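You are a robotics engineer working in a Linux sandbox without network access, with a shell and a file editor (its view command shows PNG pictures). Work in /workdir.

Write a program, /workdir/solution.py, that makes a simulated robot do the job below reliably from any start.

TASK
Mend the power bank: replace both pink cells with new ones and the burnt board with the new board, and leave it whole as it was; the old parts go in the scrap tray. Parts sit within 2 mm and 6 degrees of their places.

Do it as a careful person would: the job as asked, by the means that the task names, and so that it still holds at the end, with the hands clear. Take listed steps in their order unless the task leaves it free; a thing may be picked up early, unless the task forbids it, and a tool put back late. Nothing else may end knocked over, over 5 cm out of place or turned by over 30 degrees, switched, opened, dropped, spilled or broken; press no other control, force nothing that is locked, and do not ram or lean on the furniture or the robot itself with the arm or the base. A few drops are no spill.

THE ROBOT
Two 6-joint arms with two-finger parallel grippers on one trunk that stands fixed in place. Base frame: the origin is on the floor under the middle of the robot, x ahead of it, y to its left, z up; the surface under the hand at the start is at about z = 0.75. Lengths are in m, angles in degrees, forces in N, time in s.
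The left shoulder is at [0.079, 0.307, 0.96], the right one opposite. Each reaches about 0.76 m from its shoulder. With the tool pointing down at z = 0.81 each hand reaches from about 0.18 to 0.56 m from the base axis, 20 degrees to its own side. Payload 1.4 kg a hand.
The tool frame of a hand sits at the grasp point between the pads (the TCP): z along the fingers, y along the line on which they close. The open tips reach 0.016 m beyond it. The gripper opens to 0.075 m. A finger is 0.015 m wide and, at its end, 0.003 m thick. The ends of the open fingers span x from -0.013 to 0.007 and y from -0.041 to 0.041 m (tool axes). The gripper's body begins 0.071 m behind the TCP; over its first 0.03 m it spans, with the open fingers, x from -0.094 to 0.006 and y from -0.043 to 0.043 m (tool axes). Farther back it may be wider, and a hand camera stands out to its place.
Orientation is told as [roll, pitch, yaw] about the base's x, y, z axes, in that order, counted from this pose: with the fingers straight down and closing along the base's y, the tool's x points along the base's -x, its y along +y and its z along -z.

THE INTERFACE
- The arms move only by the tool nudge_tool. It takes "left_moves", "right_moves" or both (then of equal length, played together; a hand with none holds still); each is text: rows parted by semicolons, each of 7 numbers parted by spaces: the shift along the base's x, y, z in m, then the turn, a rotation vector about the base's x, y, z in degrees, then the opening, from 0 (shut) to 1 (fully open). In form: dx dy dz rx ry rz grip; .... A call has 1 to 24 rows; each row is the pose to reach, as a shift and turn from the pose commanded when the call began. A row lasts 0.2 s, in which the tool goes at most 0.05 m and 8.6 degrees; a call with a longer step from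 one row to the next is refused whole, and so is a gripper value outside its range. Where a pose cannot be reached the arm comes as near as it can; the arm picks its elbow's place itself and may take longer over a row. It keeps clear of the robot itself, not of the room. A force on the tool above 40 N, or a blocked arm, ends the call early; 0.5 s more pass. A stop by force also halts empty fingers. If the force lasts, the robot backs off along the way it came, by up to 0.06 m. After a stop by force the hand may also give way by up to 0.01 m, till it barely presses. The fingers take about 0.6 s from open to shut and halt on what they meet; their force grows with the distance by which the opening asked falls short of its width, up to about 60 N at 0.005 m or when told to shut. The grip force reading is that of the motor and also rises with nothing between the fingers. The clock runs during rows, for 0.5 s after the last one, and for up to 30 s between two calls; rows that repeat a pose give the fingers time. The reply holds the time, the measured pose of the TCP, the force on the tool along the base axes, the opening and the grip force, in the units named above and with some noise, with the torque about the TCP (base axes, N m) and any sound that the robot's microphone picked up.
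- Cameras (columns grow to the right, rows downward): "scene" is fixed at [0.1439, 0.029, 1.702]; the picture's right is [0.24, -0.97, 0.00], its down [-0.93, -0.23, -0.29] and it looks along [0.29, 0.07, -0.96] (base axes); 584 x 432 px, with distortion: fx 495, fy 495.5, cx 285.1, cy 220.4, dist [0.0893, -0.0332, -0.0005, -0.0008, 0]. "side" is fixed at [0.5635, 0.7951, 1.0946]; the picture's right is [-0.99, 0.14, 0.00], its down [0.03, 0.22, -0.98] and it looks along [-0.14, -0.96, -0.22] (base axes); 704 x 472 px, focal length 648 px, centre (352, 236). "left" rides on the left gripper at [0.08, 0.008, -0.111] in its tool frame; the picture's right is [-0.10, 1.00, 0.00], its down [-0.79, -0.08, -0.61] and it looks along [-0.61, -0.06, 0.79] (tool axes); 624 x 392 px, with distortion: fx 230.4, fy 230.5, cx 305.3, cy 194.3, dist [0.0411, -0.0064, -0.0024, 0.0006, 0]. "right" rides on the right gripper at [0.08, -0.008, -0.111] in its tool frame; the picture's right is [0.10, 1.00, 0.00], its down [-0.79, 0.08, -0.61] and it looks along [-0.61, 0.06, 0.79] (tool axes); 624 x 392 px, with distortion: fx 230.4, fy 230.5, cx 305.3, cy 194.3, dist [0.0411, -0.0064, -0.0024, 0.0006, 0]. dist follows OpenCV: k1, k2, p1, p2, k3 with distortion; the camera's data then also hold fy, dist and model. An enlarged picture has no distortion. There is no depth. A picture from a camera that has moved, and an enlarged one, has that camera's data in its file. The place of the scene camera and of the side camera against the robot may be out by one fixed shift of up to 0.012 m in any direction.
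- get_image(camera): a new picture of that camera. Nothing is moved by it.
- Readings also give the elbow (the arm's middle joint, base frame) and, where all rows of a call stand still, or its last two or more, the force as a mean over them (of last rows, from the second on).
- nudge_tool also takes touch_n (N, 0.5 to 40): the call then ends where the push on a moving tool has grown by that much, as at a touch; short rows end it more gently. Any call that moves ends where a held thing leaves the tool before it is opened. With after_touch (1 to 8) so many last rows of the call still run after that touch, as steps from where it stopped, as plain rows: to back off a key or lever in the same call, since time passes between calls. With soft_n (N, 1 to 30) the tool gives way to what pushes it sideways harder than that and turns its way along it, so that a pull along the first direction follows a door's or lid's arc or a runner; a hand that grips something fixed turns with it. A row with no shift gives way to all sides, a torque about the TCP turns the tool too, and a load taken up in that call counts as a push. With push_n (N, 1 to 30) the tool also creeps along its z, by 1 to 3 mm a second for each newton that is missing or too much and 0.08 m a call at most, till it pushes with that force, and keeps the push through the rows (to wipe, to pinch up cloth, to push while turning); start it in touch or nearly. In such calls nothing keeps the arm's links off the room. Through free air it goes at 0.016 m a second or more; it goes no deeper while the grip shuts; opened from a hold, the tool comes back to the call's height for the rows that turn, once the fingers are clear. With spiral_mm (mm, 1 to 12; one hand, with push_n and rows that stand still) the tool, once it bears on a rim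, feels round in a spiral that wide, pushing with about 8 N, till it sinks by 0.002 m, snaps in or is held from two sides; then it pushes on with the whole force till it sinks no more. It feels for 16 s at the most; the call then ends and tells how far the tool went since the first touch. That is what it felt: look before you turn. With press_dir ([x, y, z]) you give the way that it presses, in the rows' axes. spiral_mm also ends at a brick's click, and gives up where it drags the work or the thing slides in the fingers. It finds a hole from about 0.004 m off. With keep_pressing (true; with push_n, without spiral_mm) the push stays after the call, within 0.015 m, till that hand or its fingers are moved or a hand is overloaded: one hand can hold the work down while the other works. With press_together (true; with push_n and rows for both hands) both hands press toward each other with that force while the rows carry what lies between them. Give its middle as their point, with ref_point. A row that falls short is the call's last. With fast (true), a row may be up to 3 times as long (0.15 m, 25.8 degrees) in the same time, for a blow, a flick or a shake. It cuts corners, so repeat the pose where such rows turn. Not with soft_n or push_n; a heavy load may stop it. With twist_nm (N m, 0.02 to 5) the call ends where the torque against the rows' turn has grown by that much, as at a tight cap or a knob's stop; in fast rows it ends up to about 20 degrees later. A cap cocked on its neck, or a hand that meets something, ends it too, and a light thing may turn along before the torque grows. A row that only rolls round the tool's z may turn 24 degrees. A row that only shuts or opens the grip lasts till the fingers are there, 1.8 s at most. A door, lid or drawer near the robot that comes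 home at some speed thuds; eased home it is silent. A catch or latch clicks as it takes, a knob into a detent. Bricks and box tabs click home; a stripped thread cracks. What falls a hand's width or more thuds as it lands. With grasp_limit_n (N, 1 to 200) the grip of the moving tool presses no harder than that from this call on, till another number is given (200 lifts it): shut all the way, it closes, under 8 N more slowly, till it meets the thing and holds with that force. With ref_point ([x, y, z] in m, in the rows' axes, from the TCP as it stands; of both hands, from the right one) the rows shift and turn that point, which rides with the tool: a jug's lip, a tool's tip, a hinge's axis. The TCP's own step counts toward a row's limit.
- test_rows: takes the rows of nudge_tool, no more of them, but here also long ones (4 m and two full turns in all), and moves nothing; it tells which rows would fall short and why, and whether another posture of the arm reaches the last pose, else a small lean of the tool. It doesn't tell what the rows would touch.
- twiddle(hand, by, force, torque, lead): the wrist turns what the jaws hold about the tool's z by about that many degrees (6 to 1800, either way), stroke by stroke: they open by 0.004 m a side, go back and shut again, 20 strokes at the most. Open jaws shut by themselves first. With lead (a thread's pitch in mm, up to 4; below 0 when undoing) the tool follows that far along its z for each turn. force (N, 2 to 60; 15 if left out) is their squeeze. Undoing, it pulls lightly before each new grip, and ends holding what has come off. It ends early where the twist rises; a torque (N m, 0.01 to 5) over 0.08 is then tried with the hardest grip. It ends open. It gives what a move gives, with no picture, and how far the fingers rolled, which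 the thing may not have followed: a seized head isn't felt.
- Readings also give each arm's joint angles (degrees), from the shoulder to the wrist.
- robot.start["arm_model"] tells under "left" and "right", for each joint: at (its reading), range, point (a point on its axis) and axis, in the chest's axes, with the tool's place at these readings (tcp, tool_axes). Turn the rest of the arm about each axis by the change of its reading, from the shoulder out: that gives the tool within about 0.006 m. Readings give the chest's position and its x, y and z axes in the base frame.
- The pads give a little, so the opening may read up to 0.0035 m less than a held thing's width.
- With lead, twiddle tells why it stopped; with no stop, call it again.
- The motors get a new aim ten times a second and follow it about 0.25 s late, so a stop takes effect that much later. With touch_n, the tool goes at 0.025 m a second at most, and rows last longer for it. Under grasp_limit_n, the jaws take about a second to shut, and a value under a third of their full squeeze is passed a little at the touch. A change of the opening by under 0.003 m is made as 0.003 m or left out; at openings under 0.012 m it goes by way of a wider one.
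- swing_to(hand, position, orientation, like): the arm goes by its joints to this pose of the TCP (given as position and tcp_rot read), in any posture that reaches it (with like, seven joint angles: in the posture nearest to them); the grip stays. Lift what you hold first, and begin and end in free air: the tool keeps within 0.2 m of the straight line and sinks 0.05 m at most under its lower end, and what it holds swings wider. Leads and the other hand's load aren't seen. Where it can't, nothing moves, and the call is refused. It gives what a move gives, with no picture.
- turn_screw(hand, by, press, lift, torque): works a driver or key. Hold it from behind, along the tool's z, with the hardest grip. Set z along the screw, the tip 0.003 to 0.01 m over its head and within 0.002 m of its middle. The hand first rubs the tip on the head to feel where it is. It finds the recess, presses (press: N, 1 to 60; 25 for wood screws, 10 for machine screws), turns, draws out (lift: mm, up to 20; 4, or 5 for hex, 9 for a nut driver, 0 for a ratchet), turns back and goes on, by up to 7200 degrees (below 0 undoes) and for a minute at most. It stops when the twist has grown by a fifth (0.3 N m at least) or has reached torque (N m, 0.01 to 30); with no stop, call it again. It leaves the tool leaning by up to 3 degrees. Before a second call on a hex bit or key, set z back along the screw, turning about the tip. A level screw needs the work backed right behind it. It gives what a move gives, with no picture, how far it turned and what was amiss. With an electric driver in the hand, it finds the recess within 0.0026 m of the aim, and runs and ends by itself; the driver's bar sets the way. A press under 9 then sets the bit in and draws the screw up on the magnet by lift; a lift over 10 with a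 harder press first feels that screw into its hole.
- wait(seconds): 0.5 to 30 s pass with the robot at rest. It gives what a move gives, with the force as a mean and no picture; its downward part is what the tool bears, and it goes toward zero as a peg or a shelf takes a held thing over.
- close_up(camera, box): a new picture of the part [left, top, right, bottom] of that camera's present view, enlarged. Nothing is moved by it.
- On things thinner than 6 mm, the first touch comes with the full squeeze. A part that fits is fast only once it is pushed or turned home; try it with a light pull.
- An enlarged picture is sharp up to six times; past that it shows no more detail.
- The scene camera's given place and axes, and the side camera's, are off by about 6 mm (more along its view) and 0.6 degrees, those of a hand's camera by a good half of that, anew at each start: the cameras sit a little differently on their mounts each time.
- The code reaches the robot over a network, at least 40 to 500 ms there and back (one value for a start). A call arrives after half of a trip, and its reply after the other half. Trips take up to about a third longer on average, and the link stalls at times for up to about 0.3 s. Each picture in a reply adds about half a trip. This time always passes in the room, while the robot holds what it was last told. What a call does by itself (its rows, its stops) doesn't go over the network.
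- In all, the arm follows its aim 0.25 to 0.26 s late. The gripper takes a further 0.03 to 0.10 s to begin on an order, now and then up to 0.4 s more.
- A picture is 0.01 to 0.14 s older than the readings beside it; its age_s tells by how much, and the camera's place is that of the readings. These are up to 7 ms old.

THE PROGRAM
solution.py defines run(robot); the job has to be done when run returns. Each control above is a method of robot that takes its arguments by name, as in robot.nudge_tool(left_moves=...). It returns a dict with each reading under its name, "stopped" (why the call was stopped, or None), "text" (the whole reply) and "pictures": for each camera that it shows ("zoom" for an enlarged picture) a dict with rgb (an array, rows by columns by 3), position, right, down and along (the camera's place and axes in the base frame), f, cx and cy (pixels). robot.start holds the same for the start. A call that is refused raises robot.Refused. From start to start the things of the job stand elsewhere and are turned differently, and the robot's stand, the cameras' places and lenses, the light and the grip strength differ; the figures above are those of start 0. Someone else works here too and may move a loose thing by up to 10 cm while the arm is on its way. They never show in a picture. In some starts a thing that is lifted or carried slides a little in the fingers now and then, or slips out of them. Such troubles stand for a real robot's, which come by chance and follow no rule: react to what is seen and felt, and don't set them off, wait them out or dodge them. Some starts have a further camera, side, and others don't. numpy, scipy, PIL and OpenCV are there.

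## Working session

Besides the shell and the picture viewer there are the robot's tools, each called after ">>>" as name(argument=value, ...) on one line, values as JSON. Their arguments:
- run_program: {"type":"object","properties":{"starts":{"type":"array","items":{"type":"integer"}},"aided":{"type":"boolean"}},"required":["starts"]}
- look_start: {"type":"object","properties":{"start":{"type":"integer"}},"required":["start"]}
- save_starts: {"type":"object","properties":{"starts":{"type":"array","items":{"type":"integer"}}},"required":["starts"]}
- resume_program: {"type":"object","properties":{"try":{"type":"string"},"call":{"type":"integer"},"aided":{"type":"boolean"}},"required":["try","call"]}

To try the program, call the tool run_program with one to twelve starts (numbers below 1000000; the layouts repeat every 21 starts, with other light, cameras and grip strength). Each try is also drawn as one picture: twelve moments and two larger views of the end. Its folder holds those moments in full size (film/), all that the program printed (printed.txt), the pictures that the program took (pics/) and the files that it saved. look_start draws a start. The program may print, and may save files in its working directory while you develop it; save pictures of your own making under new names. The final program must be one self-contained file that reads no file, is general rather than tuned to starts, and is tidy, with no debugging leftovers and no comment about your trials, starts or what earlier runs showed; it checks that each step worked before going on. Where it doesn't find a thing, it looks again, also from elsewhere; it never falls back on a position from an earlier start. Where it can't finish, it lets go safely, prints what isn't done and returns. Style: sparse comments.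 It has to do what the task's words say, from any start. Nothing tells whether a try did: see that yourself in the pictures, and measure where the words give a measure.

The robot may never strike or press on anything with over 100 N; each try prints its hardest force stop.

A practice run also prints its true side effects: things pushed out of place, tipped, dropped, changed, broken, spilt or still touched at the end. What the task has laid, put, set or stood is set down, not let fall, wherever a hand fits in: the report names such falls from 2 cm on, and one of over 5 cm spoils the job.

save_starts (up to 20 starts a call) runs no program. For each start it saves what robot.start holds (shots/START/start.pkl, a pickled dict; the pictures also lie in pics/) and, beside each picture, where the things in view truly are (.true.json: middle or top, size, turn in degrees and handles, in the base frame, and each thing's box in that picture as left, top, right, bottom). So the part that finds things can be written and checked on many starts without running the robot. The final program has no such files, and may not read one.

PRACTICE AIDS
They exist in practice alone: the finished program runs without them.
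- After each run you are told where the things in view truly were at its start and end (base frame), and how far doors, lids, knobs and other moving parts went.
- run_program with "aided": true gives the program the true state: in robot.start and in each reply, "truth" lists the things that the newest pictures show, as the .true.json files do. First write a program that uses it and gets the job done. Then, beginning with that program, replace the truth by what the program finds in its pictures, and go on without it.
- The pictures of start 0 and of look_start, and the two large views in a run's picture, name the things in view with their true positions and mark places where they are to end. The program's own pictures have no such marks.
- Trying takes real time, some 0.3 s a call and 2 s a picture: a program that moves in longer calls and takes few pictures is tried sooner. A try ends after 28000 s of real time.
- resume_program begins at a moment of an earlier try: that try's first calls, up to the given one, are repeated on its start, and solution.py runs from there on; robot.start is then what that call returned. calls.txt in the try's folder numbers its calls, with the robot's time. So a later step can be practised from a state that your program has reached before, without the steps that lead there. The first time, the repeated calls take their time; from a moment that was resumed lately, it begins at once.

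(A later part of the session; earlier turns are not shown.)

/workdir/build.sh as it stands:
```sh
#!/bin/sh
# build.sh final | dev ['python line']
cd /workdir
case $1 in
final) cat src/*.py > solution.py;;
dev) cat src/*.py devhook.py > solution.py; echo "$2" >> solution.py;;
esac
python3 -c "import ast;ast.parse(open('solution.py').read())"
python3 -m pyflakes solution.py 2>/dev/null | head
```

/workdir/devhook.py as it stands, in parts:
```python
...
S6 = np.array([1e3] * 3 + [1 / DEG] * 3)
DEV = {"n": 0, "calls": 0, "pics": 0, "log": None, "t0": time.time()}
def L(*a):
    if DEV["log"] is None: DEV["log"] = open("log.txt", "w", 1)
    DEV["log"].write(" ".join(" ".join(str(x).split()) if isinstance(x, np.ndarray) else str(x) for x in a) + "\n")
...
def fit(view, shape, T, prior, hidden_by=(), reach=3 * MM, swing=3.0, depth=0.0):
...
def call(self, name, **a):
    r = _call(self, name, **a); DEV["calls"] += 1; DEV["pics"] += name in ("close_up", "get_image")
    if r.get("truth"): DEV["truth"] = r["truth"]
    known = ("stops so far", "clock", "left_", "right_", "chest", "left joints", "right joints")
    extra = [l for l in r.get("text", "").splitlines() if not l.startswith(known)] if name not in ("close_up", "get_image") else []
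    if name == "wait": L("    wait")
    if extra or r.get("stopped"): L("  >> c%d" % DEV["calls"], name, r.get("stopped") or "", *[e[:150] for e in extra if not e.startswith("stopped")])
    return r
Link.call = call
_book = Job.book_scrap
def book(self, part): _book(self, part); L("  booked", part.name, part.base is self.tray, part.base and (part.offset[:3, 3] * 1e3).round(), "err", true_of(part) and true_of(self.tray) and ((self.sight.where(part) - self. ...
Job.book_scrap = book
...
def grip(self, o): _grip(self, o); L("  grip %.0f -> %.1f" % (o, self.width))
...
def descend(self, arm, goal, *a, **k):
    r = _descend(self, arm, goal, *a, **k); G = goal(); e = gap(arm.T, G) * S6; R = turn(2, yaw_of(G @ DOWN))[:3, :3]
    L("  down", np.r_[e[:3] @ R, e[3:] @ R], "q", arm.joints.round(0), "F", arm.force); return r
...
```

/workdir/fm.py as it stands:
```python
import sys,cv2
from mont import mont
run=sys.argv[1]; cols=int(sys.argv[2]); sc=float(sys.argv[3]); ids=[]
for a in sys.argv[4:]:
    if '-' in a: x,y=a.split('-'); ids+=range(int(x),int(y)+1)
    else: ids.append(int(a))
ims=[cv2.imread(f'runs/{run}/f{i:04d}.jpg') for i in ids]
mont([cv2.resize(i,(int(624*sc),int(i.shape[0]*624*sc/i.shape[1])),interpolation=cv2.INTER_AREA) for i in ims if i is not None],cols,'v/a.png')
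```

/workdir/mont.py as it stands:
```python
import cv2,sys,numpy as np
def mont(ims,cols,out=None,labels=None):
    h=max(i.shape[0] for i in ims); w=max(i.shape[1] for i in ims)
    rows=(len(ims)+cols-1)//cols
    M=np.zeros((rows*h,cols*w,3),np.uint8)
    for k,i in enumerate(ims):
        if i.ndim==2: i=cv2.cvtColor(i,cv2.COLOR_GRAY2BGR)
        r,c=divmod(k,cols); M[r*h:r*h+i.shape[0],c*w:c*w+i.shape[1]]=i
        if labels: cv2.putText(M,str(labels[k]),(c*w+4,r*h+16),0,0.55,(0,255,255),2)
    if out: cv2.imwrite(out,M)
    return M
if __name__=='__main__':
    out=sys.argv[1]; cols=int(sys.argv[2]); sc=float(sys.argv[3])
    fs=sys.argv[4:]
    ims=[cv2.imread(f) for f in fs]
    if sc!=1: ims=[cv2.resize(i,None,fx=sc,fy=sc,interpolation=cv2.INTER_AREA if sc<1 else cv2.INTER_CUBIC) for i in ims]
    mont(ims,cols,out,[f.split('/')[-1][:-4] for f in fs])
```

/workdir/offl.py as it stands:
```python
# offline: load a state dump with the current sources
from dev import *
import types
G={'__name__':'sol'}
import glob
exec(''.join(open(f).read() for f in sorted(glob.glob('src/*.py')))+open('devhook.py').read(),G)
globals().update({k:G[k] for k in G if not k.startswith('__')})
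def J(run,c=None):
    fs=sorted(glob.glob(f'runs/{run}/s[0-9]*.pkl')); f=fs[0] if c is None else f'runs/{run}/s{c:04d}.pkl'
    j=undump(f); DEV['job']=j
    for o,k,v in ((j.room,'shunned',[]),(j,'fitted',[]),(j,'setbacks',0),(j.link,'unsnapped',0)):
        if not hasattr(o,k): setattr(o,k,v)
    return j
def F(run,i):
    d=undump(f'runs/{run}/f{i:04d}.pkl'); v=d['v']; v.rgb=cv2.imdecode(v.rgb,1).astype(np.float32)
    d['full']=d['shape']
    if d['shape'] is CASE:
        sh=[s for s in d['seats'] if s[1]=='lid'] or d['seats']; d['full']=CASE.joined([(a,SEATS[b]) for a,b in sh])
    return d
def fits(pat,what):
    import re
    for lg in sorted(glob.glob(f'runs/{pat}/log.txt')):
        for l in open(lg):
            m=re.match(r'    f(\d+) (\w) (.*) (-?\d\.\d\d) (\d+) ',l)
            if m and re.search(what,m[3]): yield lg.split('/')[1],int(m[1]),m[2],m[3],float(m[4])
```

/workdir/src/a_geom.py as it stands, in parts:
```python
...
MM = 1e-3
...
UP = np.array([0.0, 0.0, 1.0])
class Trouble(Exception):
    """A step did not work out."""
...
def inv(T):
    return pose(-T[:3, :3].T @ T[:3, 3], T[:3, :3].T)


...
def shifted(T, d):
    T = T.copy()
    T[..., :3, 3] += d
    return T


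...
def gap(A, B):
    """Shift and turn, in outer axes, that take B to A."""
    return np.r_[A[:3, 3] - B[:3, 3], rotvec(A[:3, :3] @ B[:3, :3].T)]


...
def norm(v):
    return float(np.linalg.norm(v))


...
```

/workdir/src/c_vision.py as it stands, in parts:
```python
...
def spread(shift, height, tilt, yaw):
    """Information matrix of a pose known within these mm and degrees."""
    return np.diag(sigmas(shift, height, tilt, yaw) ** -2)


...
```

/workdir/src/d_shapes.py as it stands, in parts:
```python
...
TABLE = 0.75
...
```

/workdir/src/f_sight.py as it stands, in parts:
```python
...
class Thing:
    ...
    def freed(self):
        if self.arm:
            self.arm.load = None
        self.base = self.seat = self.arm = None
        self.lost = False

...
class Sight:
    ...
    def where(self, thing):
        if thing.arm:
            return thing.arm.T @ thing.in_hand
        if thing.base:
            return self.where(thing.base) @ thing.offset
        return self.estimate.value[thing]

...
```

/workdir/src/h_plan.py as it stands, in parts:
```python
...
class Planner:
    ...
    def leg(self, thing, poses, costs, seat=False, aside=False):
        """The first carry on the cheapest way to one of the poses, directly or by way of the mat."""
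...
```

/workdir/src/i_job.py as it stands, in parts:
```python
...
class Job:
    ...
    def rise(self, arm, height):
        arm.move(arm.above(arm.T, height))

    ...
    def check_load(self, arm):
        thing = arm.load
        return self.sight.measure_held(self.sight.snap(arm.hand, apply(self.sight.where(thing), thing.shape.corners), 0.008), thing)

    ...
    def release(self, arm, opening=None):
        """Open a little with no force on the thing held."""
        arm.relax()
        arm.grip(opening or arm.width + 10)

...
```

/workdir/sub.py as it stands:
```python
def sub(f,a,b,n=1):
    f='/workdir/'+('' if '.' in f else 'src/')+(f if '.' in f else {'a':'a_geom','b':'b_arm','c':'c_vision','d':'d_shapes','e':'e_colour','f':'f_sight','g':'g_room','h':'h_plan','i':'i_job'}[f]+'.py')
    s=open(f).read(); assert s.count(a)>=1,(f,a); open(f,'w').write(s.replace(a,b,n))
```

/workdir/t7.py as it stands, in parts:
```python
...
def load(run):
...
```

```bash
cd /workdir && sed -n 118,215p runs/054_start131/log.txt | grep -v "^  way\|wait" | cut -c1-150; echo ...; sed -n 436,475p runs/054_start131/log.txt | grep -v "^  way\|wait" | cut -c1-150
```

```text
    fine [-1.1 1. -2.2] F -1.0
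    fine [-0.4 0.2 -0.3] F -2.7
  grip 0 -> 16.8
    lift 8 [-0.1 0.5 0.9 -0.1 -0.1 -0.1] w 16.8 F [-0.5 0.3 1.5] | holder [43.6 -4.1 22.9] w 0.0
  >> c212 nudge_tool  heard: pop
    lift 16 [-0.7 3.2 8. 0.1 0.1 0.1] w 16.8 F [-0.4 0.1 0.5] | holder [43.6 -4.1 22.9] w 0.0
    lift 24 [-4.6 4.1 18.1 0.2 0.3 -0.1] w 16.8 F [-0.1 -0. 0.2] | holder [43.6 -4.1 22.9] w 0.0
  >> c218 nudge_tool  right hand out of reach, approached as far as the arm can: row 9 (row 9: the arm would meet the other arm; short by 0.004 m and 
  !! c219 the right arm was stopped: out of reach
RECOVER c219
SET_DOWN c220 pink cell [406.  58.] 26 scrap tray
    f56 l held:pink cell 0.37 28 [-0.1 0.2 -0.3 -0.4 1. -0. ]
    f57 l held:pink cell 0.40 29 [-0.1 0.3 0.2 -1. 2. -0.3]
    f58 l m:scrap tray 0.86 120 [ 4.8 3.6 -3.1 -0.3 1. 0. ]
    f59 l held:pink cell 0.41 37 [-0.2 -0.2 -0.5 -0.7 1.1 0.5]
    f60 l held:pink cell 0.42 30 [-2.2 -0.9 1.4 -1.3 2.7 -0.1]
    f61 l m:scrap tray 0.83 113 [-0.1 0.2 -1.4 0.2 0.7 0.1]
  down [ 0.2 0.1 1.1 -0. 0.1 0.1] q [ 36. 42. 95. 36. 104. 62.] F [ 1.3 -0.8 -5.5]
  press 4 z 13.8 -> z 13.7 over 13
  grip 27 -> 26.7
PICK_UP c238 new cell [left cost 15.6 A tilt -30 roll 0/0 mat [300.  -0.] -120]
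    f62 l see_fingers: 0.70 71 [ 0.3 0.2 -0.1 -0.1 0.1 -0.1]
    f63 l m:new cell 0.90 101 [-0.7 -3.3 1.1 -0.1 -0.1 0.1]
    f64 l m:new cell 0.83 101 [-0.6 -0.9 0.4 -0. 0.2 -0. ]
    f65 l m:new cell 0.78 92 [-0.7 -1.3 -0.1 0.1 0.1 -0.1]
    f66 l m:new cell 0.74 85 [-0.5 -1.6 -0.2 0.1 0.1 -0.2]
  down [-0.3 -0.1 -4.2 -0.1 -0. -0. ] q [15. 67. 51. 34. 84. -6.] F [ 0.1 -0.1 -0.3]
    fine [-0.7 0. -4. ] F 0.6
    fine [-0.1 0.3 -3. ] F 0.4
    fine [-1. -1.2 -2.2] F 0.1
    fine [-1.2 -0.6 -1.4] F 0.1
  grip 0 -> 16.8
    f67 l held:new cell 0.73 54 [ 0.4 0.3 0.5 -0. -0.1 0.3]
SET_DOWN c259 new cell [300.  -0.] -120 
  >> c260 nudge_tool stopped in row 7 (left hand): the held thing left the tool; the commanded pose is now the measured one
  !! c261 the new cell slipped from the fingers
RECOVER c261
FIND c262 new cell
    f68 l trial:new cell 0.88 74 [-1.9 2.7 2.1 1.1 0.4 2. ]
    f69 l trial:new cell 0.70 56 [ 3. 1.9 1.3 -0.4 -0.2 -17.7]
    f70 l trial:new cell 0.70 55 [-5. 9.8 1.2 -0.5 -0.2 2.3]
PICK_UP c264 new cell [right cost 15.4 B tilt 0 roll 10/30 last [437. -61.] -131]
    f71 r m:new cell 0.89 87 [ 1.3 3.7 2.1 0.3 -0. 0.5]
    f72 r m:new cell 0.89 85 [-0.5 0.3 0.3 -0.1 -0.4 0.1]
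    f73 r m:new cell 0.87 88 [ 0.3 -0.3 -0.2 -0.2 -0.1 -0. ]
    f74 r m:new cell 0.83 80 [-0.5 0.3 -0.4 -0. -0. -0. ]
  down [ 0.1 -0.6 -0.2 0.1 -0.1 0. ] q [ 43. 61. 60. 49. 89. -101.] F [ 1.6 0.3 -3.6]
  grip 0 -> 17.2
    f75 r held:new cell 0.82 70 [ 2.4 -0.3 1. 0.1 0.2 0.4]
PUT_IN c286 new cell left cell
    f76 r held:new cell 0.80 64 [ 0. -1.6 0.3 0.1 -0. -0. ]
    f77 r m:power bank 0.78 182 [ 1.3 1.3 0.6 -0.1 0.3 0.5]
    f78 r held:new cell 0.78 62 [ 0.1 -1.9 0.1 0.1 -0.1 0. ]
    f79 r m:power bank 0.78 178 [-0.3 0.7 0.3 -0.1 0.2 0.3]
    f80 r held:new cell 0.74 60 [ 0.1 -1.6 -0.3 0.2 -0.2 -0. ]
    f81 r m:power bank 0.76 151 [-0.1 -1.1 -0.1 -0.1 0.3 -0.2]
    f82 r held:new cell 0.82 63 [-0.1 -1.7 0.6 0.2 -0.2 0.2]
    f83 r m:power bank 0.73 141 [ 0.1 -0.3 -0. -0. 0.1 -0.1]
  down [-0.3 -0.1 3.6 -0. -0.1 -0.1] q [ 34. 59. 62. 59. 91. -17.] F [ 0.3 -0.2 -5.2]
  press 6 [ 0.3 0.1 3.7 0. 0.1 -0.1] -> [-0.1 -1.8 2.9 -0.1 -0. 0.1] over 17
  >> c304 nudge_tool  heard: snap
  press 12 [-0.1 -1.8 2.9 -0.1 -0. 0.1] -> [-0.1 -2.1 -2.9 -0.2 -0. 0.1] over 31
  grip 27 -> 27.1
    f84 r m:power bank 0.72 234 [-2.3 1.1 0.1 0.1 0.2 0.1]
    f85 r m:power bank 0.82 303 [-0.6 0.2 0.8 -0. 0.2 0. ]
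   TRUE [-0. -0.  0.] yaw 0 tilt 160
INSPECT_TRAY c311
    f86 s trial:pink cell 0.66 59 [ 1.9 -2.1 -2.6 -0. 0.1 -0.3]
    f87 s trial:pink cell 0.48 45 [ 7.5 1. -8.1 -0.7 2. -0.6]
    f88 s trial:pink cell 0.46 44 [ 1. -2. 1.5 -0.2 0.5 -0.4]
  booked pink cell True [-13. -23. 14.] err None
PULL_OUT c315 pink cell [left cost 5.8 A tilt -35 roll 0/0 last [395.  97.] 26]
HOLD_CASE c315 right [55.  0.] -90 
    f89 r m:power bank 0.83 342 [-0.6 -0.2 0.7 0.1 -0.1 -0. ]
    f90 r m:power bank 0.76 315 [-0.2 -0.2 0. 0. -0.1 -0. ]
  down [ 0.3 2. -0.7 0.8 0.4 0.2] q [ 20. 27. 132. -11. 73. 64.] F [ 1.6 1.9 -3. ]
  press 18  -> [-2.8 -1. -3.9 -0.8 0.8 0.1] over 94
    f91 l m:power bank 0.80 390 [ 3.4 1.6 0.9 0.4 -0.2 -0.1]
    f92 l m:power bank 0.84 516 [ 1.1 1.5 -0.3 0.2 0. 0.2]
    f93 l m:power bank 0.79 458 [ 1.1 1.2 -0.1 0.2 -0. 0.1]
    f94 l m:power bank 0.82 400 [ 0.1 0.6 -0.3 0.2 0.1 0. ]
  down [-1. 0.8 -0.3 0.1 -0.1 0. ] q [ 34. 63. 56. 66. 54. -96.] F [-0.1 -0.4 -1.3]
  grip 0 -> 20.5
    lift 8 [-0.3 0.5 0.5 0.1 0.1 0.1] w 20.5 F [0.1 1.1 3.4] | holder [49.9 -2.3 22.4] w 0.0
...
    f207 l m:power bank 0.83 273 [-0.1 0.4 -0.7 -0.2 0.4 0.1]
    f208 l m:power bank 0.82 237 [ 0.3 0.8 0.3 -0.2 0.3 0.1]
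   TRUE [-1.  0.  1.] yaw 0 tilt 0
PICK_UP c667 power bank [right cost 0.8 B tilt -25 roll 0/0 last [ 445. -119.] 179]
    f209 r m:power bank 0.87 221 [ 1.8 2. -0.2 0.2 -0. -0. ]
    f210 r m:power bank 0.81 189 [ 0.7 1.1 -0.9 0.1 -0. 0. ]
    f211 r m:power bank 0.79 172 [ 0.4 1. -0.8 0.1 -0. -0. ]
    f212 r m:power bank 0.81 178 [ 0. 0.8 -0.5 0.1 -0. 0. ]
  down [ 0.3 0.5 0.1 -0. -0.2 0. ] q [ 32. 31. 118. 7. 83. -17.] F [ 0.6 0.5 -2.7]
  grip 0 -> 57.1
    f213 r held:power bank 0.12 27 [ 0.9 -1.8 -1.1 -0.7 -0.3 -0.5]
    f214 r held:power bank 0.19 37 [15. 10.5 -9.6 2.7 3.7 0.9]
SET_DOWN c688 power bank [ 445. -119.] 179 
  down [ 3.8 1.5 22.1 0.2 -1.2 -0.3] q [ 33. 25. 121. 12. 105. 30.] F [ 2.8 0.8 -7.5]
  !! c691 something is in the way of the power bank
RECOVER c691
SET_DOWN c694 power bank [ 435. -129.] 179 
  down [ 1.2 1.7 22. 0.1 -0.3 0.1] q [ 32. 23. 124. 11. 104. 29.] F [ 4.8 1. -12.9]
  !! c697 something is in the way of the power bank
RECOVER c697
SET_DOWN c700 power bank [ 455. -109.] 179 
  >> c702 nudge_tool stopped in row 5 (right hand): the held thing left the tool; the commanded pose is now the measured one
  !! c703 the power bank slipped from the fingers
RECOVER c703
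FIND c704 power bank
    f215 r trial:power bank 0.83 195 [-6. 0.8 0.6 0.4 0.1 2.8]
    f216 r trial:power bank 0.60 158 [-3.1 0.9 0.7 0.4 -0.8 2.8]
    f217 r trial:power bank 0.59 148 [-3.9 2.1 0.1 0.2 1. 2.6]
AT lid lid [ 463. -115. 759.] -177 err [4.2 2.7] 0
AT cell clip clip [ 449. -116. 760.] -177 err [4.3 3.1] 0
AT pink cell  [400. 58. 765.] 20 err [6.4 3.3] 0
AT pink cell  [381. 90. 765.] 17 err [6.9 3. ] -1
AT burnt board  [368. 110. 755.] -72 err [2.9 2.4] 0
```

```bash
cd /workdir && cat ctx; sed -n 190,200p runs/054_start126/log.txt | cut -c1-220; echo; sed -n 232,275p runs/054_start129/log.txt | grep -v "^  way\|wait" | cut -c1-150; echo;  sed -n 183,205p runs/054_start130/log.txt | grep -v "^  way\|wait" | cut -c1-150; grep "scrap tray" runs/054_start131/log.txt | cut -c1-120; grep -h booked runs/054_start129/log.txt
```

```text
#!/bin/sh
# ctx run [before] [after]: lines round each trouble
grep -v "^    wait" runs/$1/log.txt | grep -B${2:-8} -A${3:-0} '!!' | cut -c1-140
    wait
    f87 r m:power bank 0.84 441 [ 0.1 -2.8 -0. -0.7 0.5 0.1]
    f88 r m:power bank 0.83 435 [-0. -1. -0.5 -0.6 0.5 0. ]
  down [ 0.5 0.1 -1.4 -0.1 0. -0. ] q [ 8. 55. 79. 81. 90. 91.] F [-1. 0.4 -2.7]
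  press 18  -> [ 2.2 -1.1 -3.8 -0.3 -0.8 0. ] over 61
  way left cost 0.1 top 361
  >> c324 nudge_tool  left hand out of reach, approached as far as the arm can: row 4 (row 4: the arm would meet the other arm; short by 0.005 m and 0.0 degrees)
  !! c325 the left arm was stopped: out of reach
RECOVER c325
  way right cost 3.1 top 370
TRACE c330 pink cell right cell

  >> c368 nudge_tool  heard: pop
    lift 16 [-2.5 1.9 10.7 0.4 0.4 -0. ] w 42.4 F [-0.4 0.4 3.4] | holder [49.1 0.3 21.3] w 0.0
    f114 l held:burnt board 0.70 102 [-0.2 -0.3 0.2 -0.2 1.4 -1.2]
SET_DOWN c375 burnt board [ 317. -115.] -31 scrap tray
    f115 l held:burnt board 0.45 68 [-0.5 -0.7 1.1 -1.3 0.6 -1.2]
    f116 l held:burnt board 0.35 66 [-7.9 3.6 0.5 4. 6.1 0.5]
    f117 l m:scrap tray 0.85 113 [ 4.9 1.8 -0.4 -0.1 0.4 -0.2]
    f118 l held:burnt board 0.30 42 [ 0.8 -1.7 1.1 0.3 1.8 -0.7]
    f119 l held:burnt board 0.29 43 [-14. 3.9 16.7 9. 15.4 0.9]
    f120 l m:scrap tray 0.88 117 [ 7.2 -3.8 -4.7 0.5 -0.5 0.5]
    surprise scrap tray [2. 2. 3. 2. 2. 1.]
    surprise ('left', 'zero') [0.6 0.6 0.6 1.2 0.8 1. ]
  down [ 1.4 -0.6 7.1 -0.2 -0.2 0. ] q [ 59. 54. 71. 39. 101. 26.] F [ 1.6 -1.3 -6.4]
  !! c384 something is in the way of the burnt board
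RECOVER c384
SET_DOWN c387 burnt board [ 315. -122.] -31 scrap tray
    f121 l held:burnt board 0.47 71 [-0. -0.7 0.9 -1.5 0.6 -1.2]
    f122 l held:burnt board 0.36 67 [-7. 3.4 -1. 0.2 0.9 -0.5]
    f123 l m:scrap tray 0.76 96 [-2.5 2.7 2.3 -0.5 1.8 -0.4]
    f124 l held:burnt board 0.39 60 [-1.4 0.2 -0.4 -2. -0.5 -1.1]
    f125 l held:burnt board 0.43 64 [ 2.4 -1.3 4.4 0.6 -1.1 1.2]
    f126 l m:scrap tray 0.87 118 [ 0.8 -1.1 0. -0.5 0.5 -0.4]
  down [ 0.9 -1.8 5.8 -0.3 -0.4 -0. ] q [ 60. 55. 71. 40. 101. 27.] F [ 1.3 -1.1 -5.8]
  press 4 z 7.5 -> z 7.6 over 19
  grip 52 -> 52.4
PICK_UP c401 new board [left cost 0.0 A tilt -18 roll 0/0 last [312.  93.] -100]
    f127 l m:new board 0.86 164 [-5.4 1.5 4.9 -0. 0.7 -0.6]
    f128 l m:new board 0.86 158 [-0.6 -0. -0.7 0.1 0.2 -0. ]
    f129 l m:new board 0.83 153 [-0.4 -0.4 -0.3 0. -0.1 0.1]
    f130 l m:new board 0.80 150 [-0.4 -0.2 -0.6 -0. -0.2 0.3]
    f131 l m:new board 0.79 144 [-0.2 -0.2 -0.3 0.1 0. 0.1]
  down [ 0. 0.3 0.3 -0.1 -0.1 -0.1] q [ 16. 29. 115. 39. 73. -99.] F [ 0.3 0. -2.2]
  grip 0 -> 42.4
    f132 l held:new board 0.73 115 [-0.4 -0.4 0.5 0.2 0.7 -0.4]
PUT_IN c420 new board board
    f133 l held:new board 0.75 116 [-0.3 0.4 0.4 0.4 1.1 -0.8]
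    f134 l m:power bank 0.85 350 [-6.3 -0. 0.3 0. 1.2 -0.6]
    f135 l held:new board 0.74 118 [ 0. 0.1 0.2 0.2 0.9 -0.6]
    f136 l m:power bank 0.84 260 [-0.7 0.5 0.5 0.5 1.2 -0.4]

SET_DOWN c294 pink cell [ 400. -240.] -45 
  down [ 4. -0.7 3.4 -0.3 -1.1 -0. ] q [60. 68. 52. 17. 98. 14.] F [ 1.3 -1.8 -3.2]
  press 4 z 12.6 -> z 11.9 over 39
  grip 27 -> 26.8
    f88 l m:pink cell 0.83 94 [ 2.2 -0.4 5.9 -0. 0.1 -0.2]
    surprise pink cell [6.3 6.3 0. 0. 0. 0.6]
PICK_UP c307 pink cell [right cost 4.2 A tilt -25 roll 0/0 last [ 592. -115.] -16]
    f89 r m:pink cell 0.85 99 [ 0.9 -2.3 2.6 0.2 0.2 -0.6]
    f90 r m:pink cell 0.03 4 [ 1. 4. -1.7 0. 0.4 0.9]
    f91 r m:pink cell 0.07 8 [-15.9 -4.9 -0.5 -0. 0. -2. ]
  !! c315 the pink cell is not to be seen
RECOVER c315
FIND c316 pink cell
    f92 r trial:pink cell 0.85 99 [ 1.1 2.7 3.8 0.2 -0.1 -2.1]
    f93 r trial:pink cell 0.60 76 [ 4.7 6.3 2.2 5.4 -2.6 5.3]
    f94 r trial:pink cell 0.67 80 [ 0.5 2.3 4. 0.9 -0.5 -1.2]
  booked pink cell False None err [-7.8 3. ]
PICK_UP c318 pink cell [right cost 4.1 A tilt -25 roll 0/0 last [ 592. -116.] -16]
    f8 s trial:scrap tray 0.86 133 [ 0.9 3.3 7.6 -0.6 0.2 -4.4]
    f9 s trial:scrap tray 0.86 133 [ 0.9 3.3 7.6 -0.6 0.2 -4.4]
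    f10 s trial:scrap tray 0.86 133 [ 0.9 3.3 7.6 -0.6 0.2 -4.4]
SET_DOWN c220 pink cell [406.  58.] 26 scrap tray
    f58 l m:scrap tray 0.86 120 [ 4.8 3.6 -3.1 -0.3 1. 0. ]
    f61 l m:scrap tray 0.83 113 [-0.1 0.2 -1.4 0.2 0.7 0.1]
SET_DOWN c356 pink cell [395.  97.] 26 scrap tray
    f97 l m:scrap tray 0.86 90 [-24. -1.4 -1.5 0.8 0.1 -7.9]
    surprise scrap tray [24.1 24.1 0. 0. 0. 8.3]
    f99 l m:scrap tray 0.83 122 [ 2.1 1.4 -0.7 0.3 0.3 0. ]
SET_DOWN c491 burnt board [367. 119.] -72 scrap tray
    f136 l m:scrap tray 0.88 110 [-3.5 -6.6 -2.7 0.8 0.3 0.1]
    f139 l m:scrap tray 0.88 104 [-1.4 -1.8 -1.9 0.6 0.1 -0.2]
AT scrap tray  [377. 76. 749.] 18
  booked pink cell True [ 5. 28. 15.] err [-0. 3.]
  booked pink cell True [ 4. 27. 15.] err [1.2 2.2]
  booked pink cell True [-10. -31. 16.] err [1.4 3.5]
  booked pink cell True [ 3. 34. 15.] err [-5.2 2.9]
  booked pink cell True [-11. -27. 16.] err [-4.7 2.9]
```

```bash
cd /workdir && cat > e.py <<'E'
from sub import sub
sub('i','''        in_hand = inv(arm.T) @ self.sight.where(thing) @ leg.roll
        arm.grip(0)
        if not -3 < arm.width - width < 4:
            arm.grip(opening)
            raise Trouble("the fingers missed the %s" % thing.name)
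''','''        arm.grip(0)
        if thing.seat and arm.width > width + 2:
            # A fingertip has caught the wall of the case as well.
            arm.grip(opening)
            self.rise(arm, 2)
            arm.grip(0)
        if not -3 < arm.width - width < 4:
            arm.grip(opening)
            raise Trouble("the fingers missed the %s" % thing.name)
        in_hand = inv(arm.T) @ self.sight.where(thing) @ leg.roll
''')
sub('i','''            if moved[2] > 0.009 or not popped and norm(moved[:2]) > 0.012:
''','''            # A hand that rises with no pop is tipping the case.
            if moved[2] > (0.009 if popped else 0.005) or not popped and norm(moved[:2]) > 0.012:
''')
sub('h','''    elif thing.kind == "lid":
        # Nearer to the hand that holds the case, a harder pull does not tip it.
        x = x + 14 * min(thing.stuck, 2)
''','''    elif thing.seat:
        # Nearer to the hand that holds the case, a harder pull does not tip it.
        x = x + {"lid": 14, "cell": 9}.get(thing.kind, 0) * min(thing.stuck, 2)
''')
sub('i','''        if self.descend(arm, goal, base, (20, 12, 6, 2, -2, -4)) > (21 if thing.balked else 7):
''','''        stops = 26, 20, 12, 6, 2, -2, -4
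        height = self.descend(arm, goal, base, stops[1:])
        if thing is self.case and height > 4:
            # Its far end has sagged; in a light grip it swings back level as the hand goes down.
            arm.grip(arm.width - 0.5)
            height = self.descend(arm, goal, base, [stop for stop in stops if stop < height])
        if height > (21 if thing.balked else 7):
''')
sub('i','''        stops = 26, 20, 12, 6, 2, -2, -4
        height = self.descend(arm, goal, base, stops[1:])
''','''        height = self.descend(arm, goal, base, (20, 12, 6, 2, -2, -4))
''')
sub('i','''[stop for stop in stops if stop < height])
''','''np.arange(height - 4, -5, -4))
            arm.grip(0)
''')
E
python3 e.py
python3 - <<'E'
s=open('/workdir/devhook.py').read()
s=s.replace('''    if r.get("truth"): DEV["truth"] = r["truth"]
''','''    if r.get("truth"):
        DEV["truth"] = r["truth"]; was = DEV.setdefault("was", {}); names = [t["name"] for t in r["truth"]]
        for t in r["truth"]:
            n = t["name"]
            if "centre" in t and not any(w in n for w in ("cell", "board", "power bank lid", "pick", "scrap tray top")) and names.count(n) == 1 and n != "scrap tray":
                if n in was and norm(np.subtract(t["centre"], was[n][0])) > (0.006 if "case" in n else 0.004) and not DEV["job"].case.arm:
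                    L("  MOVED", n, (np.subtract(t["centre"], was[n][0]) * 1e3).round(), "c%d-%d" % (was[n][1], DEV["calls"]))
                was[n] = t["centre"], DEV["calls"]
''')
open('/workdir/devhook.py','w').write(s)
E
./build.sh dev 'DEV["keep"]=1; DEV["pulls"]=1; DEV["resume"]="/workdir/runs/054_start131/s0688.pkl"'; ls runs/054_start131/s06*
```

```text
runs/054_start131/s0615.pkl
runs/054_start131/s0667.pkl
runs/054_start131/s0688.pkl
runs/054_start131/s0694.pkl
```

>>> resume_program(try="054_start131", call=688, aided=true)

```text
start 131: the program ran to its end; ended at 1026 s after 25 calls; force stops 0; side effects: none; picture: runs/055_start131/film.png
truly, at the start (base frame, m): power bank case middle [0.444, -0.125, 0.763], turned 178.0 degrees; new board middle [0.527, 0.183, 0.766], turned -131.0 degrees; new green cell middle [0.582, 0.08, 0.759], turned 164.0 degrees; new green cell middle [0.632, 0.135, 0.759], turned -23.0 degrees; white power bank lid middle [0.458, -0.125, 0.768], turned 178.0 degrees; burnt board middle [0.495, -0.127, 0.763], turned 178.0 degrees; scrap tray top [0.392, 0.08, 0.754], turned -154.0 degrees; large water bottle middle [0.366, -0.324, 0.907], turned -95.0 degrees; blue bottle cap middle [0.366, -0.324, 1.061], turned -95.0 degrees; red scrap tray middle [0.392, 0.08, 0.765], turned -154.0 degrees; clear swing hood middle [0.474, -0.504, 0.943], turned to -0.0 degrees (shut 0.0, open 72.0); white spares tray middle [0.544, 0.222, 0.756], turned -131.0 degrees; white glue spreader middle [0.629, -0.219, 0.753], turned -127.0 degrees; blue swing-hood box middle [0.482, -0.512, 0.912], turned -135.0 degrees; tall black gift box lid middle [0.563, -0.472, 0.946], turned -135.0 degrees; tall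 black gift box middle [0.563, -0.472, 0.92], turned -135.0 degrees
truly, at the end (base frame, m): power bank case middle [0.444, -0.12, 0.763], turned -176.0 degrees; new board middle [0.494, -0.116, 0.763], turned -176.0 degrees; new green cell middle [0.443, -0.103, 0.763], turned -176.0 degrees; new green cell middle [0.445, -0.136, 0.763], turned -176.0 degrees; white power bank lid middle [0.458, -0.119, 0.768], turned -176.0 degrees; pink cell middle [0.394, 0.055, 0.763], turned 20.0 degrees; pink cell middle [0.374, 0.087, 0.763], turned 18.0 degrees; burnt board middle [0.365, 0.108, 0.758], turned -72.0 degrees; scrap tray top [0.372, 0.079, 0.754], turned -162.0 degrees; blue bottle cap middle [0.366, -0.324, 1.061], turned -95.0 degrees; large water bottle middle [0.366, -0.324, 0.907], turned -95.0 degrees; clear swing hood middle [0.474, -0.504, 0.943], turned to -0.0 degrees (shut 0.0, open 72.0); white lotion bottle cap middle [0.482, -0.609, 1.048], turned -108.0 degrees; blue swing-hood box middle [0.482, -0.512, 0.912], turned -135.0 degrees; steel wristwatch middle [0.35, -0.615, 0.899], turned -107.0 degrees; tall black gift box lid middle [0.563, -0.472, 0.946], turned -135.0 degrees
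truly, parts that move: clear swing hood turns from 0 (shut) to 72 (open) degrees: -0 at the start, -0 to -0 on the way, -0 at the end; warmer switch slides from 0 (shut) to 16 (open) mm: -0 at the start, -0 to -0 on the way, -0 at the end
Setback: something is in the way of the power bank
Setback: something is in the way of the power bank
Setback: the power bank slipped from the fingers
The power bank is mended.
troubles 3 calls 713 pics 2 real 548 cpu 6
```

```bash
cd /workdir && ./lg 055_start131 1 30 | grep -v "^AT"; python3 fm.py 054_start131 3 1.0 212 213 214
```

```text
SET_DOWN c688 power bank [ 445. -119.] 179 
  way right cost 0.0 top 49
  down [ 2.7 1.6 22.2 0.3 -0.6 0.1] q [ 33. 25. 121. 12. 105. 30.] F [ 3.5 0.8 -8.6]
  grip 56 -> 56.8
  down [ 4.1 2.1 22.3 0.2 -1.4 0.1] q [ 33. 25. 121. 12. 105. 30.] F [ 2.2 0.6 -6.6]
  grip 0 -> 56.8
  !! c694 something is in the way of the power bank
RECOVER c694
SET_DOWN c697 power bank [ 435. -129.] 179 
  way right cost 0.0 top 75
  down [ 3.9 0.7 21.7 0.3 -0.7 0.1] q [ 32. 23. 125. 11. 104. 29.] F [ 3.8 1. -11. ]
  grip 56 -> 56.8
  down [ 3.4 1. 21.9 0.2 -0.9 0.1] q [ 32. 23. 125. 11. 105. 29.] F [ 3.3 1. -10.5]
  grip 0 -> 56.8
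  !! c703 something is in the way of the power bank
RECOVER c703
SET_DOWN c706 power bank [ 455. -109.] 179 
  way right cost 0.0 top 76
  >> c707 nudge_tool stopped in row 4 (right hand): the held thing left the tool; the commanded pose is now the measured one
  !! c708 the power bank slipped from the fingers
RECOVER c708
FIND c709 power bank
  way right cost 0.0 top 376
```

View /workdir/v/a.png

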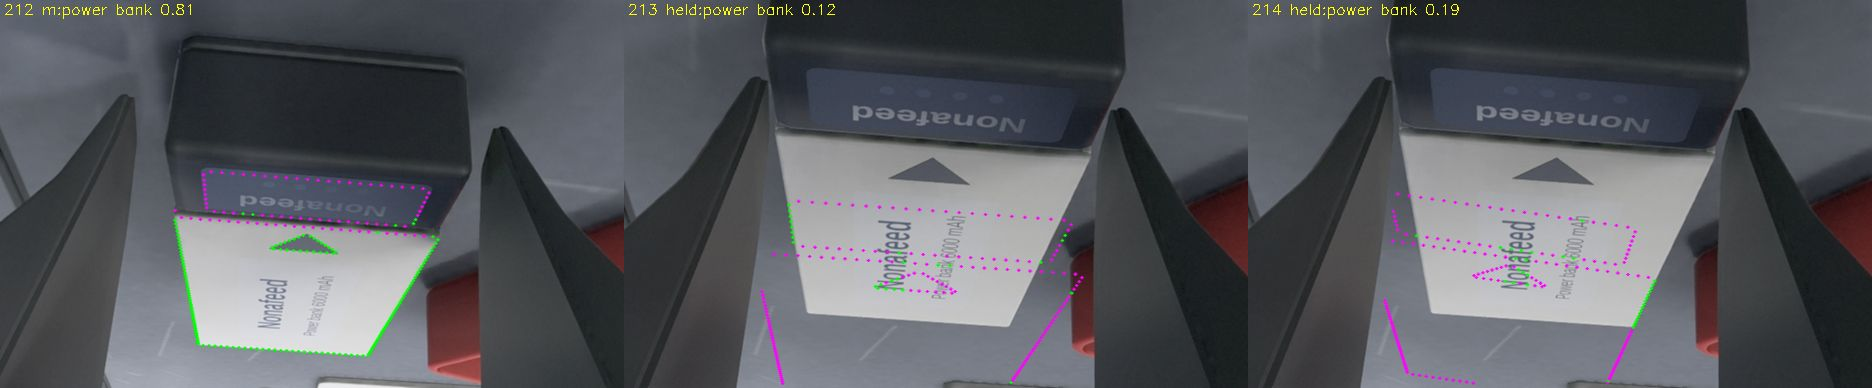

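```bash
cd /workdir && for f in runs/04[67]*/log.txt runs/05[024]*/log.txt; do grep -A12 "grip 0 -> 5[67]" $f | grep -v "wait\|way" | awk -v f=$f '/held:power bank/ {s=s" "$5} /^  down/ && s {print substr(f,6,14), s, $0; s=""}' | cut -c1-70; done | awk '{printf "%s | ", $0; if (NR%2==0) print ""}'; cat > t22.py <<'E'
from offl import *
for run,i in (('054_start131',213),('052_start110',None),('051_start106',53)):
    if i is None: i=[k for r,k,c,n,m in fits(run,'held:power')][0]
    d=F(run,i)
    for dz in (0,8,16,24):
        T=shifted(d['T0'],-dz*MM*UP)
        r=fit(d['v'],d['full'],T,spread(3,5,5,2),d['h'],reach=7*MM,swing=2,depth=6*MM)
        print(run,dz,'%.2f'%r.merit,r.count,gap(r.T,d['T0'])*S6)
E
python3 t22.py
```

```text
046_start50/lo  0.74   down [ 3.2 -2.4 -1.1 -0.3 -0.7 -0. ] q [ 23. 28 | 046_start50/lo  0.61   down [ 1.9 -0. 0.6 -0.1 -0.4 -0. ] q [ 32. 22.  | 
046_start59/lo  0.77   down [ 0.1 -0.7 -1.5 -0.1 -0.1 -0. ] q [ 25. 36 | 046_start59/lo  0.81   down [ 0.2 0.3 0.2 -0. 0. -0.1] q [ 20. 72. 41. | 
047_start101/l  0.74   down [-0.9 0.3 -1.8 0.1 0.1 -0. ] q [ 24. 31. 1 | 047_start101/l  0.87   down [ 0.7 0.6 1.6 0.1 -0.4 0.1] q [ 19. 66. 52 | 
047_start63/lo  0.92   down [ 0.8 0.7 0.3 0.4 0.1 -0. ] q [ 4. 57. 71. | 047_start63/lo  0.87   down [ 0.8 0.1 0.3 0.1 -0. -0. ] q [ 26. 43. 93 | 
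047_start63/lo  0.86   down [-0.5 1.5 -1.9 0.1 0.2 -0. ] q [ 4. 36. 11 | 047_start68/lo  0.77   down [ 0.2 1.2 -0.4 -0.3 -0.4 0. ] q [ 40. 46.  | 
047_start68/lo  0.69   down [ 4.2 -3. 5.4 -0.2 -1.3 0.1] q [ 54. 62. 5 | 047_start69/lo  0.84   down [-1. -0.4 -0.5 -0.2 0.4 0.1] q [ 24. 30. 1 | 
047_start69/lo  0.80   down [-1.1 1.8 -0.7 0.4 0.3 -0.2] q [ 13. 59. 6 | 047_start76/lo  0.75   down [ 2.9 -1.5 1.6 -0.4 -0.7 -0.1] q [ 26. 61. | 
047_start76/lo  0.68   down [ 2.9 -1.8 -0.7 0. -0.7 0.1] q [ 20. 38. 1 | 047_start77/lo  0.76   down [ 0.9 1. -0.1 -0.1 -0.3 0. ] q [ 18. 34. 1 | 
047_start77/lo  0.68   down [ 4. -2.4 0.1 -0.4 -0.8 0.2] q [ 16. 39. 1 | 047_start78/lo  0.90   down [ 0.3 0.5 -0.1 0.2 -0.1 0.2] q [ 47. 44. 9 | 
047_start80/lo  0.78   down [ 1.3 -0.2 -0.9 -0.3 -0.1 0.2] q [ 26. 34. | 047_start80/lo  0.82   down [ 0.6 0.1 0.6 0.2 -0. 0.3] q [ 19. 66. 52. | 
047_start82/lo  0.78   down [ 0.3 -0.2 0. 0. -0.2 -0.1] q [ 18. 41. 98 | 047_start82/lo  0.75   down [ 0.7 -0.2 -1. 0.1 -0.1 -0.1] q [ 10. 33.  | 
047_start89/lo  0.76   down [ 0.9 0.6 -0.4 0. -0.3 -0. ] q [ 42. 54. 7 | 050_start105/l  0.91   down [-0.1 0.1 -1.3 0.1 0.1 0. ] q [ 7. 30. 122 | 
050_start105/l  0.76   down [ 1.5 -0.6 -0.5 -0. -0.3 0.1] q [ 12. 38.  | 050_start110/l  0.76   down [ 1.5 0.6 -0.5 0. -0.3 -0.1] q [ 41. 44. 9 | 
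050_start110/l  0.69   down [ 0.7 -1.2 -0.5 -0. -0.1 -0.1] q [ 54. 62. | 050_start111/l  0.86   down [-0.9 -0.6 -0.2 -0.2 0.4 0.1] q [ 32. 26.  | 
050_start111/l  0.87   down [ 0. -0.2 -0.4 -0.1 0.2 -0. ] q [ 11. 58.  | 050_start113/l  0.89   down [-0.3 0.6 -0.1 0.1 0.3 0.3] q [ 51. 66. 50 | 
050_start113/l  0.67   down [ 5.5 -0. 1.2 -0. -1.1 0. ] q [ 32. 22. 13 | 050_start118/l  0.76   down [ 1.6 -2. 0.8 -0.4 -0.4 0.1] q [ 24. 59. 6 | 
050_start118/l  0.59   down [ 6. -0.9 2.7 -0.2 -1.4 -0.2] q [ 21. 35.  | 050_start119/l  0.79   down [-0.3 -0.6 -0.9 -0.1 -0.2 -0.1] q [ 18. 35 | 
050_start119/l  0.72   down [ 2.5 -2. -0.8 -0.2 -0.8 0.1] q [ 14. 38.  | 050_start120/l  0.89   down [ 0.5 0.8 -0.2 0.1 0.1 0. ] q [ 48. 42. 96 | 
050_start120/l  0.86   down [-0.9 -0.1 0.6 0.2 0.1 0.2] q [ 50. 39. 10 | 050_start122/l  0.78   down [ 0.2 -0.8 -0.9 -0.2 -0.2 -0.1] q [ 24. 32 | 
050_start122/l  0.83   down [ 1.4 0.7 2. 0.3 -0.5 -0. ] q [ 20. 68. 46 | 050_start124/l  0.77   down [ 0.4 -0.1 0.1 -0.1 -0.1 -0. ] q [ 19. 41. | 
050_start124/l  0.73   down [ 2.7 -1.1 -0.5 0. -0.8 0.2] q [ 10. 34. 1 | 054_start126/l  0.91   down [-0.4 0.6 -1.4 -0. -0. 0. ] q [10. 52. 86. | 
054_start126/l  0.84   down [-0.1 1.6 -1.2 0.4 0.1 0.1] q [ 18. 25. 12 | 054_start126/l  0.83   down [ 0.4 0.8 -0.8 0.1 0.2 0.1] q [ 12. 49. 82 | 
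054_start126/l  0.78   down [ 1.1 -1.3 -0.5 -0.2 -0.2 -0. ] q [ 12. 38 | 054_start131/l  0.73   down [ 2.2 -0.6 0.1 -0.1 -0.5 -0.2] q [ 31. 29. | 
054_start131/l  0.12 0.19   down [ 3.8 1.5 22.1 0.2 -1.2 -0.3] q [ 33. | 054_start132/l  0.85   down [-1.2 0.5 -0.5 0.1 0.5 0.1] q [ 32. 25. 12 | 
054_start132/l  0.86   down [-0.4 0.6 0.7 0.3 0.2 0. ] q [ 12. 60. 61. | 054_start131 0 0.21 37 [ 7.7 -3.7 -4.4 -1.9  0.3  1.2]
054_start131 8 0.36 53 [ 7.8 -2.9 -5.9  3.5 -5.3 -2.5]
054_start131 16 0.68 164 [ -1.   -0.2 -23.3  -1.    1.2   0.8]
054_start131 24 0.82 187 [ -2.5  -1.9 -23.4  -0.5   0.6   0.8]Traceback (most recent call last):
  File "/workdir/t22.py", line 3, in <module>
    if i is None: i=[k for r,k,c,n,m in fits(run,'held:power')][0]
                    ~~~~~~~~~~~~~~~~~~~~~~~~~~~~~~~~~~~~~~~~~~~^^^
IndexError: list index out of range
```

```bash
cd /workdir && cat > e.py <<'E'
from sub import sub
sub('i','''        height = self.descend(arm, goal, base, (20, 12, 6, 2, -2, -4))
        if thing is self.case and height > 4:
            # Its far end has sagged; in a light grip it swings back level as the hand goes down.
            arm.grip(arm.width - 0.5)
            height = self.descend(arm, goal, base, np.arange(height - 4, -5, -4))
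            arm.grip(0)
        if height > (21 if thing.balked else 7):
''','''        # A second early touch is put down to the thing having slid in the fingers, unless it may be the tray's rim.
        slack = 7 if not thing.balked else 21 if base else 26
        if self.descend(arm, goal, base, (20, 12, 6, 2, -2, -4)) > slack:
''')
sub('i','''        self.rise(leg.arm, 30)
        self.check_load(leg.arm)
''','''        self.rise(leg.arm, 30)
        if not self.check_load(leg.arm) and thing is self.case and not self.setbacks:
            self.put_below(leg.arm)
            raise Trouble("the %s slid in the fingers" % thing.name)

    def put_below(self, arm):
        """Lay what a hand holds on whatever is right under it."""
        height = (arm.T[2, 3] - TABLE) / MM
        floor = shifted(arm.T, -height * MM * UP)
        self.descend(arm, lambda: floor, None, np.arange(height, 0, -5))
        self.release(arm)
        arm.load.freed()
        self.rise(arm, 50)
''')
sub('i','''            start = arm.T
            floor = shifted(start, UP * (TABLE - start[2, 3]))
            self.descend(arm, lambda: floor, None, np.arange((start[2, 3] - TABLE) / MM, 0, -6))
            self.release(arm)
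            arm.load.freed()
            self.rise(arm, 50)
''','''            self.put_below(arm)
''')
E
python3 e.py;  ./build.sh dev 'DEV["keep"]=1; DEV["pulls"]=1; DEV["resume"]="/workdir/runs/054_start131/s0667.pkl"'
```

```text
(no output)
```

>>> resume_program(try="054_start131", call=667, aided=true)

```text
start 131: the program ran to its end; ended at 1040 s after 62 calls; force stops 0; side effects: none; picture: runs/056_start131/film.png
truly, at the start (base frame, m): power bank case middle [0.444, -0.125, 0.763], turned 178.0 degrees; new board middle [0.527, 0.183, 0.766], turned -131.0 degrees; new green cell middle [0.582, 0.08, 0.759], turned 164.0 degrees; new green cell middle [0.632, 0.135, 0.759], turned -23.0 degrees; white power bank lid middle [0.458, -0.125, 0.768], turned 178.0 degrees; burnt board middle [0.495, -0.127, 0.763], turned 178.0 degrees; scrap tray top [0.392, 0.08, 0.754], turned -154.0 degrees; large water bottle middle [0.366, -0.324, 0.907], turned -95.0 degrees; blue bottle cap middle [0.366, -0.324, 1.061], turned -95.0 degrees; red scrap tray middle [0.392, 0.08, 0.765], turned -154.0 degrees; clear swing hood middle [0.474, -0.504, 0.943], turned to -0.0 degrees (shut 0.0, open 72.0); white spares tray middle [0.544, 0.222, 0.756], turned -131.0 degrees; white glue spreader middle [0.629, -0.219, 0.753], turned -127.0 degrees; blue swing-hood box middle [0.482, -0.512, 0.912], turned -135.0 degrees; tall black gift box lid middle [0.563, -0.472, 0.946], turned -135.0 degrees; tall black gift box middle [0.563, -0.472, 0.92], turned -135.0 degrees
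truly, at the end (base frame, m): power bank case middle [0.443, -0.119, 0.763], turned 178.0 degrees; new board middle [0.494, -0.121, 0.763], turned 179.0 degrees; new green cell middle [0.444, -0.103, 0.763], turned 178.0 degrees; new green cell middle [0.443, -0.135, 0.763], turned 178.0 degrees; white power bank lid middle [0.457, -0.119, 0.768], turned 178.0 degrees; pink cell middle [0.394, 0.055, 0.763], turned 20.0 degrees; pink cell middle [0.374, 0.087, 0.763], turned 18.0 degrees; burnt board middle [0.365, 0.108, 0.758], turned -72.0 degrees; scrap tray top [0.372, 0.079, 0.754], turned -162.0 degrees; blue bottle cap middle [0.366, -0.324, 1.061], turned -95.0 degrees; large water bottle middle [0.366, -0.324, 0.907], turned -95.0 degrees; clear swing hood middle [0.474, -0.504, 0.943], turned to -0.0 degrees (shut 0.0, open 72.0); white lotion bottle cap middle [0.482, -0.609, 1.048], turned -108.0 degrees; blue swing-hood box middle [0.482, -0.512, 0.912], turned -135.0 degrees; steel wristwatch middle [0.35, -0.615, 0.899], turned -107.0 degrees; tall black gift box lid middle [0.563, -0.472, 0.946], turned -135.0 degrees
truly, parts that move: clear swing hood turns from 0 (shut) to 72 (open) degrees: -0 at the start, -0 to -0 on the way, -0 at the end; warmer switch slides from 0 (shut) to 16 (open) mm: -0 at the start, -0 to -0 on the way, -0 at the end
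Setback: the power bank slid in the fingers
The power bank is mended.
troubles 1 calls 729 pics 13 real 592 cpu 8
```

```bash
cd /workdir && ./build.sh dev 'DEV["keep"]=1; DEV["pulls"]=1; DEV["resume"]="/workdir/runs/052_start110/s0295.pkl"; DEV["until"]=lambda j: j.old["left cell"].base is j.tray'
```

```text
(no output)
```

>>> resume_program(try="052_start110", call=295, aided=true)

```text
start 110: the program ran to its end; ended at 553 s after 58 calls; force stops 0; side effects: none; picture: runs/057_start110/film.png
truly, at the start (base frame, m): power bank case middle [0.444, -0.125, 0.763], turned 178.0 degrees; new board middle [0.527, 0.183, 0.766], turned -131.0 degrees; new green cell middle [0.582, 0.08, 0.759], turned 164.0 degrees; new green cell middle [0.632, 0.134, 0.759], turned -23.0 degrees; white power bank lid middle [0.458, -0.125, 0.768], turned 178.0 degrees; scrap tray top [0.392, 0.08, 0.754], turned -154.0 degrees; large water bottle middle [0.366, -0.325, 0.907], turned -95.0 degrees; red scrap tray middle [0.392, 0.08, 0.765], turned -154.0 degrees; clear swing hood middle [0.473, -0.505, 0.943], turned to -0.0 degrees (shut 0.0, open 72.0); white glue spreader middle [0.629, -0.22, 0.753], turned -127.0 degrees; tall black gift box lid middle [0.563, -0.472, 0.946], turned -135.0 degrees; blue swing-hood box middle [0.482, -0.512, 0.912], turned -135.0 degrees; tall black gift box middle [0.563, -0.472, 0.92], turned -135.0 degrees; white spares tray middle [0.544, 0.221, 0.756], turned -131.0 degrees; glue tin lid middle [0.686, -0.262, 0.767], turned -135.0 degrees; warmer switch middle [0.637, 0.019, 0.783], slid to -0.0 (shut 0.0, open 0.016)
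truly, at the end (base frame, m): power bank case middle [0.427, -0.088, 0.763], turned 114.0 degrees; new board middle [0.527, 0.183, 0.766], turned -131.0 degrees; new green cell middle [0.582, 0.08, 0.759], turned 164.0 degrees; new green cell middle [0.632, 0.134, 0.759], turned -23.0 degrees; yellow cell clip middle [0.326, 0.007, 0.757], turned 61.0 degrees; white power bank lid middle [0.344, -0.138, 0.759], turned -60.0 degrees; pink cell middle [0.407, 0.085, 0.763], turned 26.0 degrees; pink cell middle [0.441, -0.081, 0.763], turned 114.0 degrees; burnt board middle [0.447, -0.135, 0.763], turned 114.0 degrees; scrap tray top [0.394, 0.081, 0.754], turned -154.0 degrees; blue bottle cap middle [0.366, -0.325, 1.061], turned -95.0 degrees; large water bottle middle [0.366, -0.325, 0.907], turned -95.0 degrees; clear swing hood middle [0.473, -0.505, 0.943], turned to -0.0 degrees (shut 0.0, open 72.0); white lotion bottle cap middle [0.482, -0.609, 1.048], turned -108.0 degrees; blue swing-hood box middle [0.482, -0.512, 0.912], turned -135.0 degrees; steel wristwatch middle [0.35, -0.615, 0.899], turned -107.0 degrees
truly, parts that move: clear swing hood turns from 0 (shut) to 72 (open) degrees: -0 at the start, -0 to -0 on the way, -0 at the end; warmer switch slides from 0 (shut) to 16 (open) mm: -0 at the start, -0 to -0 on the way, -0 at the end
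Not done: the pink cell is not in the scrap tray; the burnt board is not in the scrap tray; the new cell is not in its place; the new cell is not in its place; the new board is not in its place; the cell clip is not in its place; the lid is not in its place; the power bank is not back where it lay.
troubles 0 calls 353 pics 10 real 75 cpu 10
```

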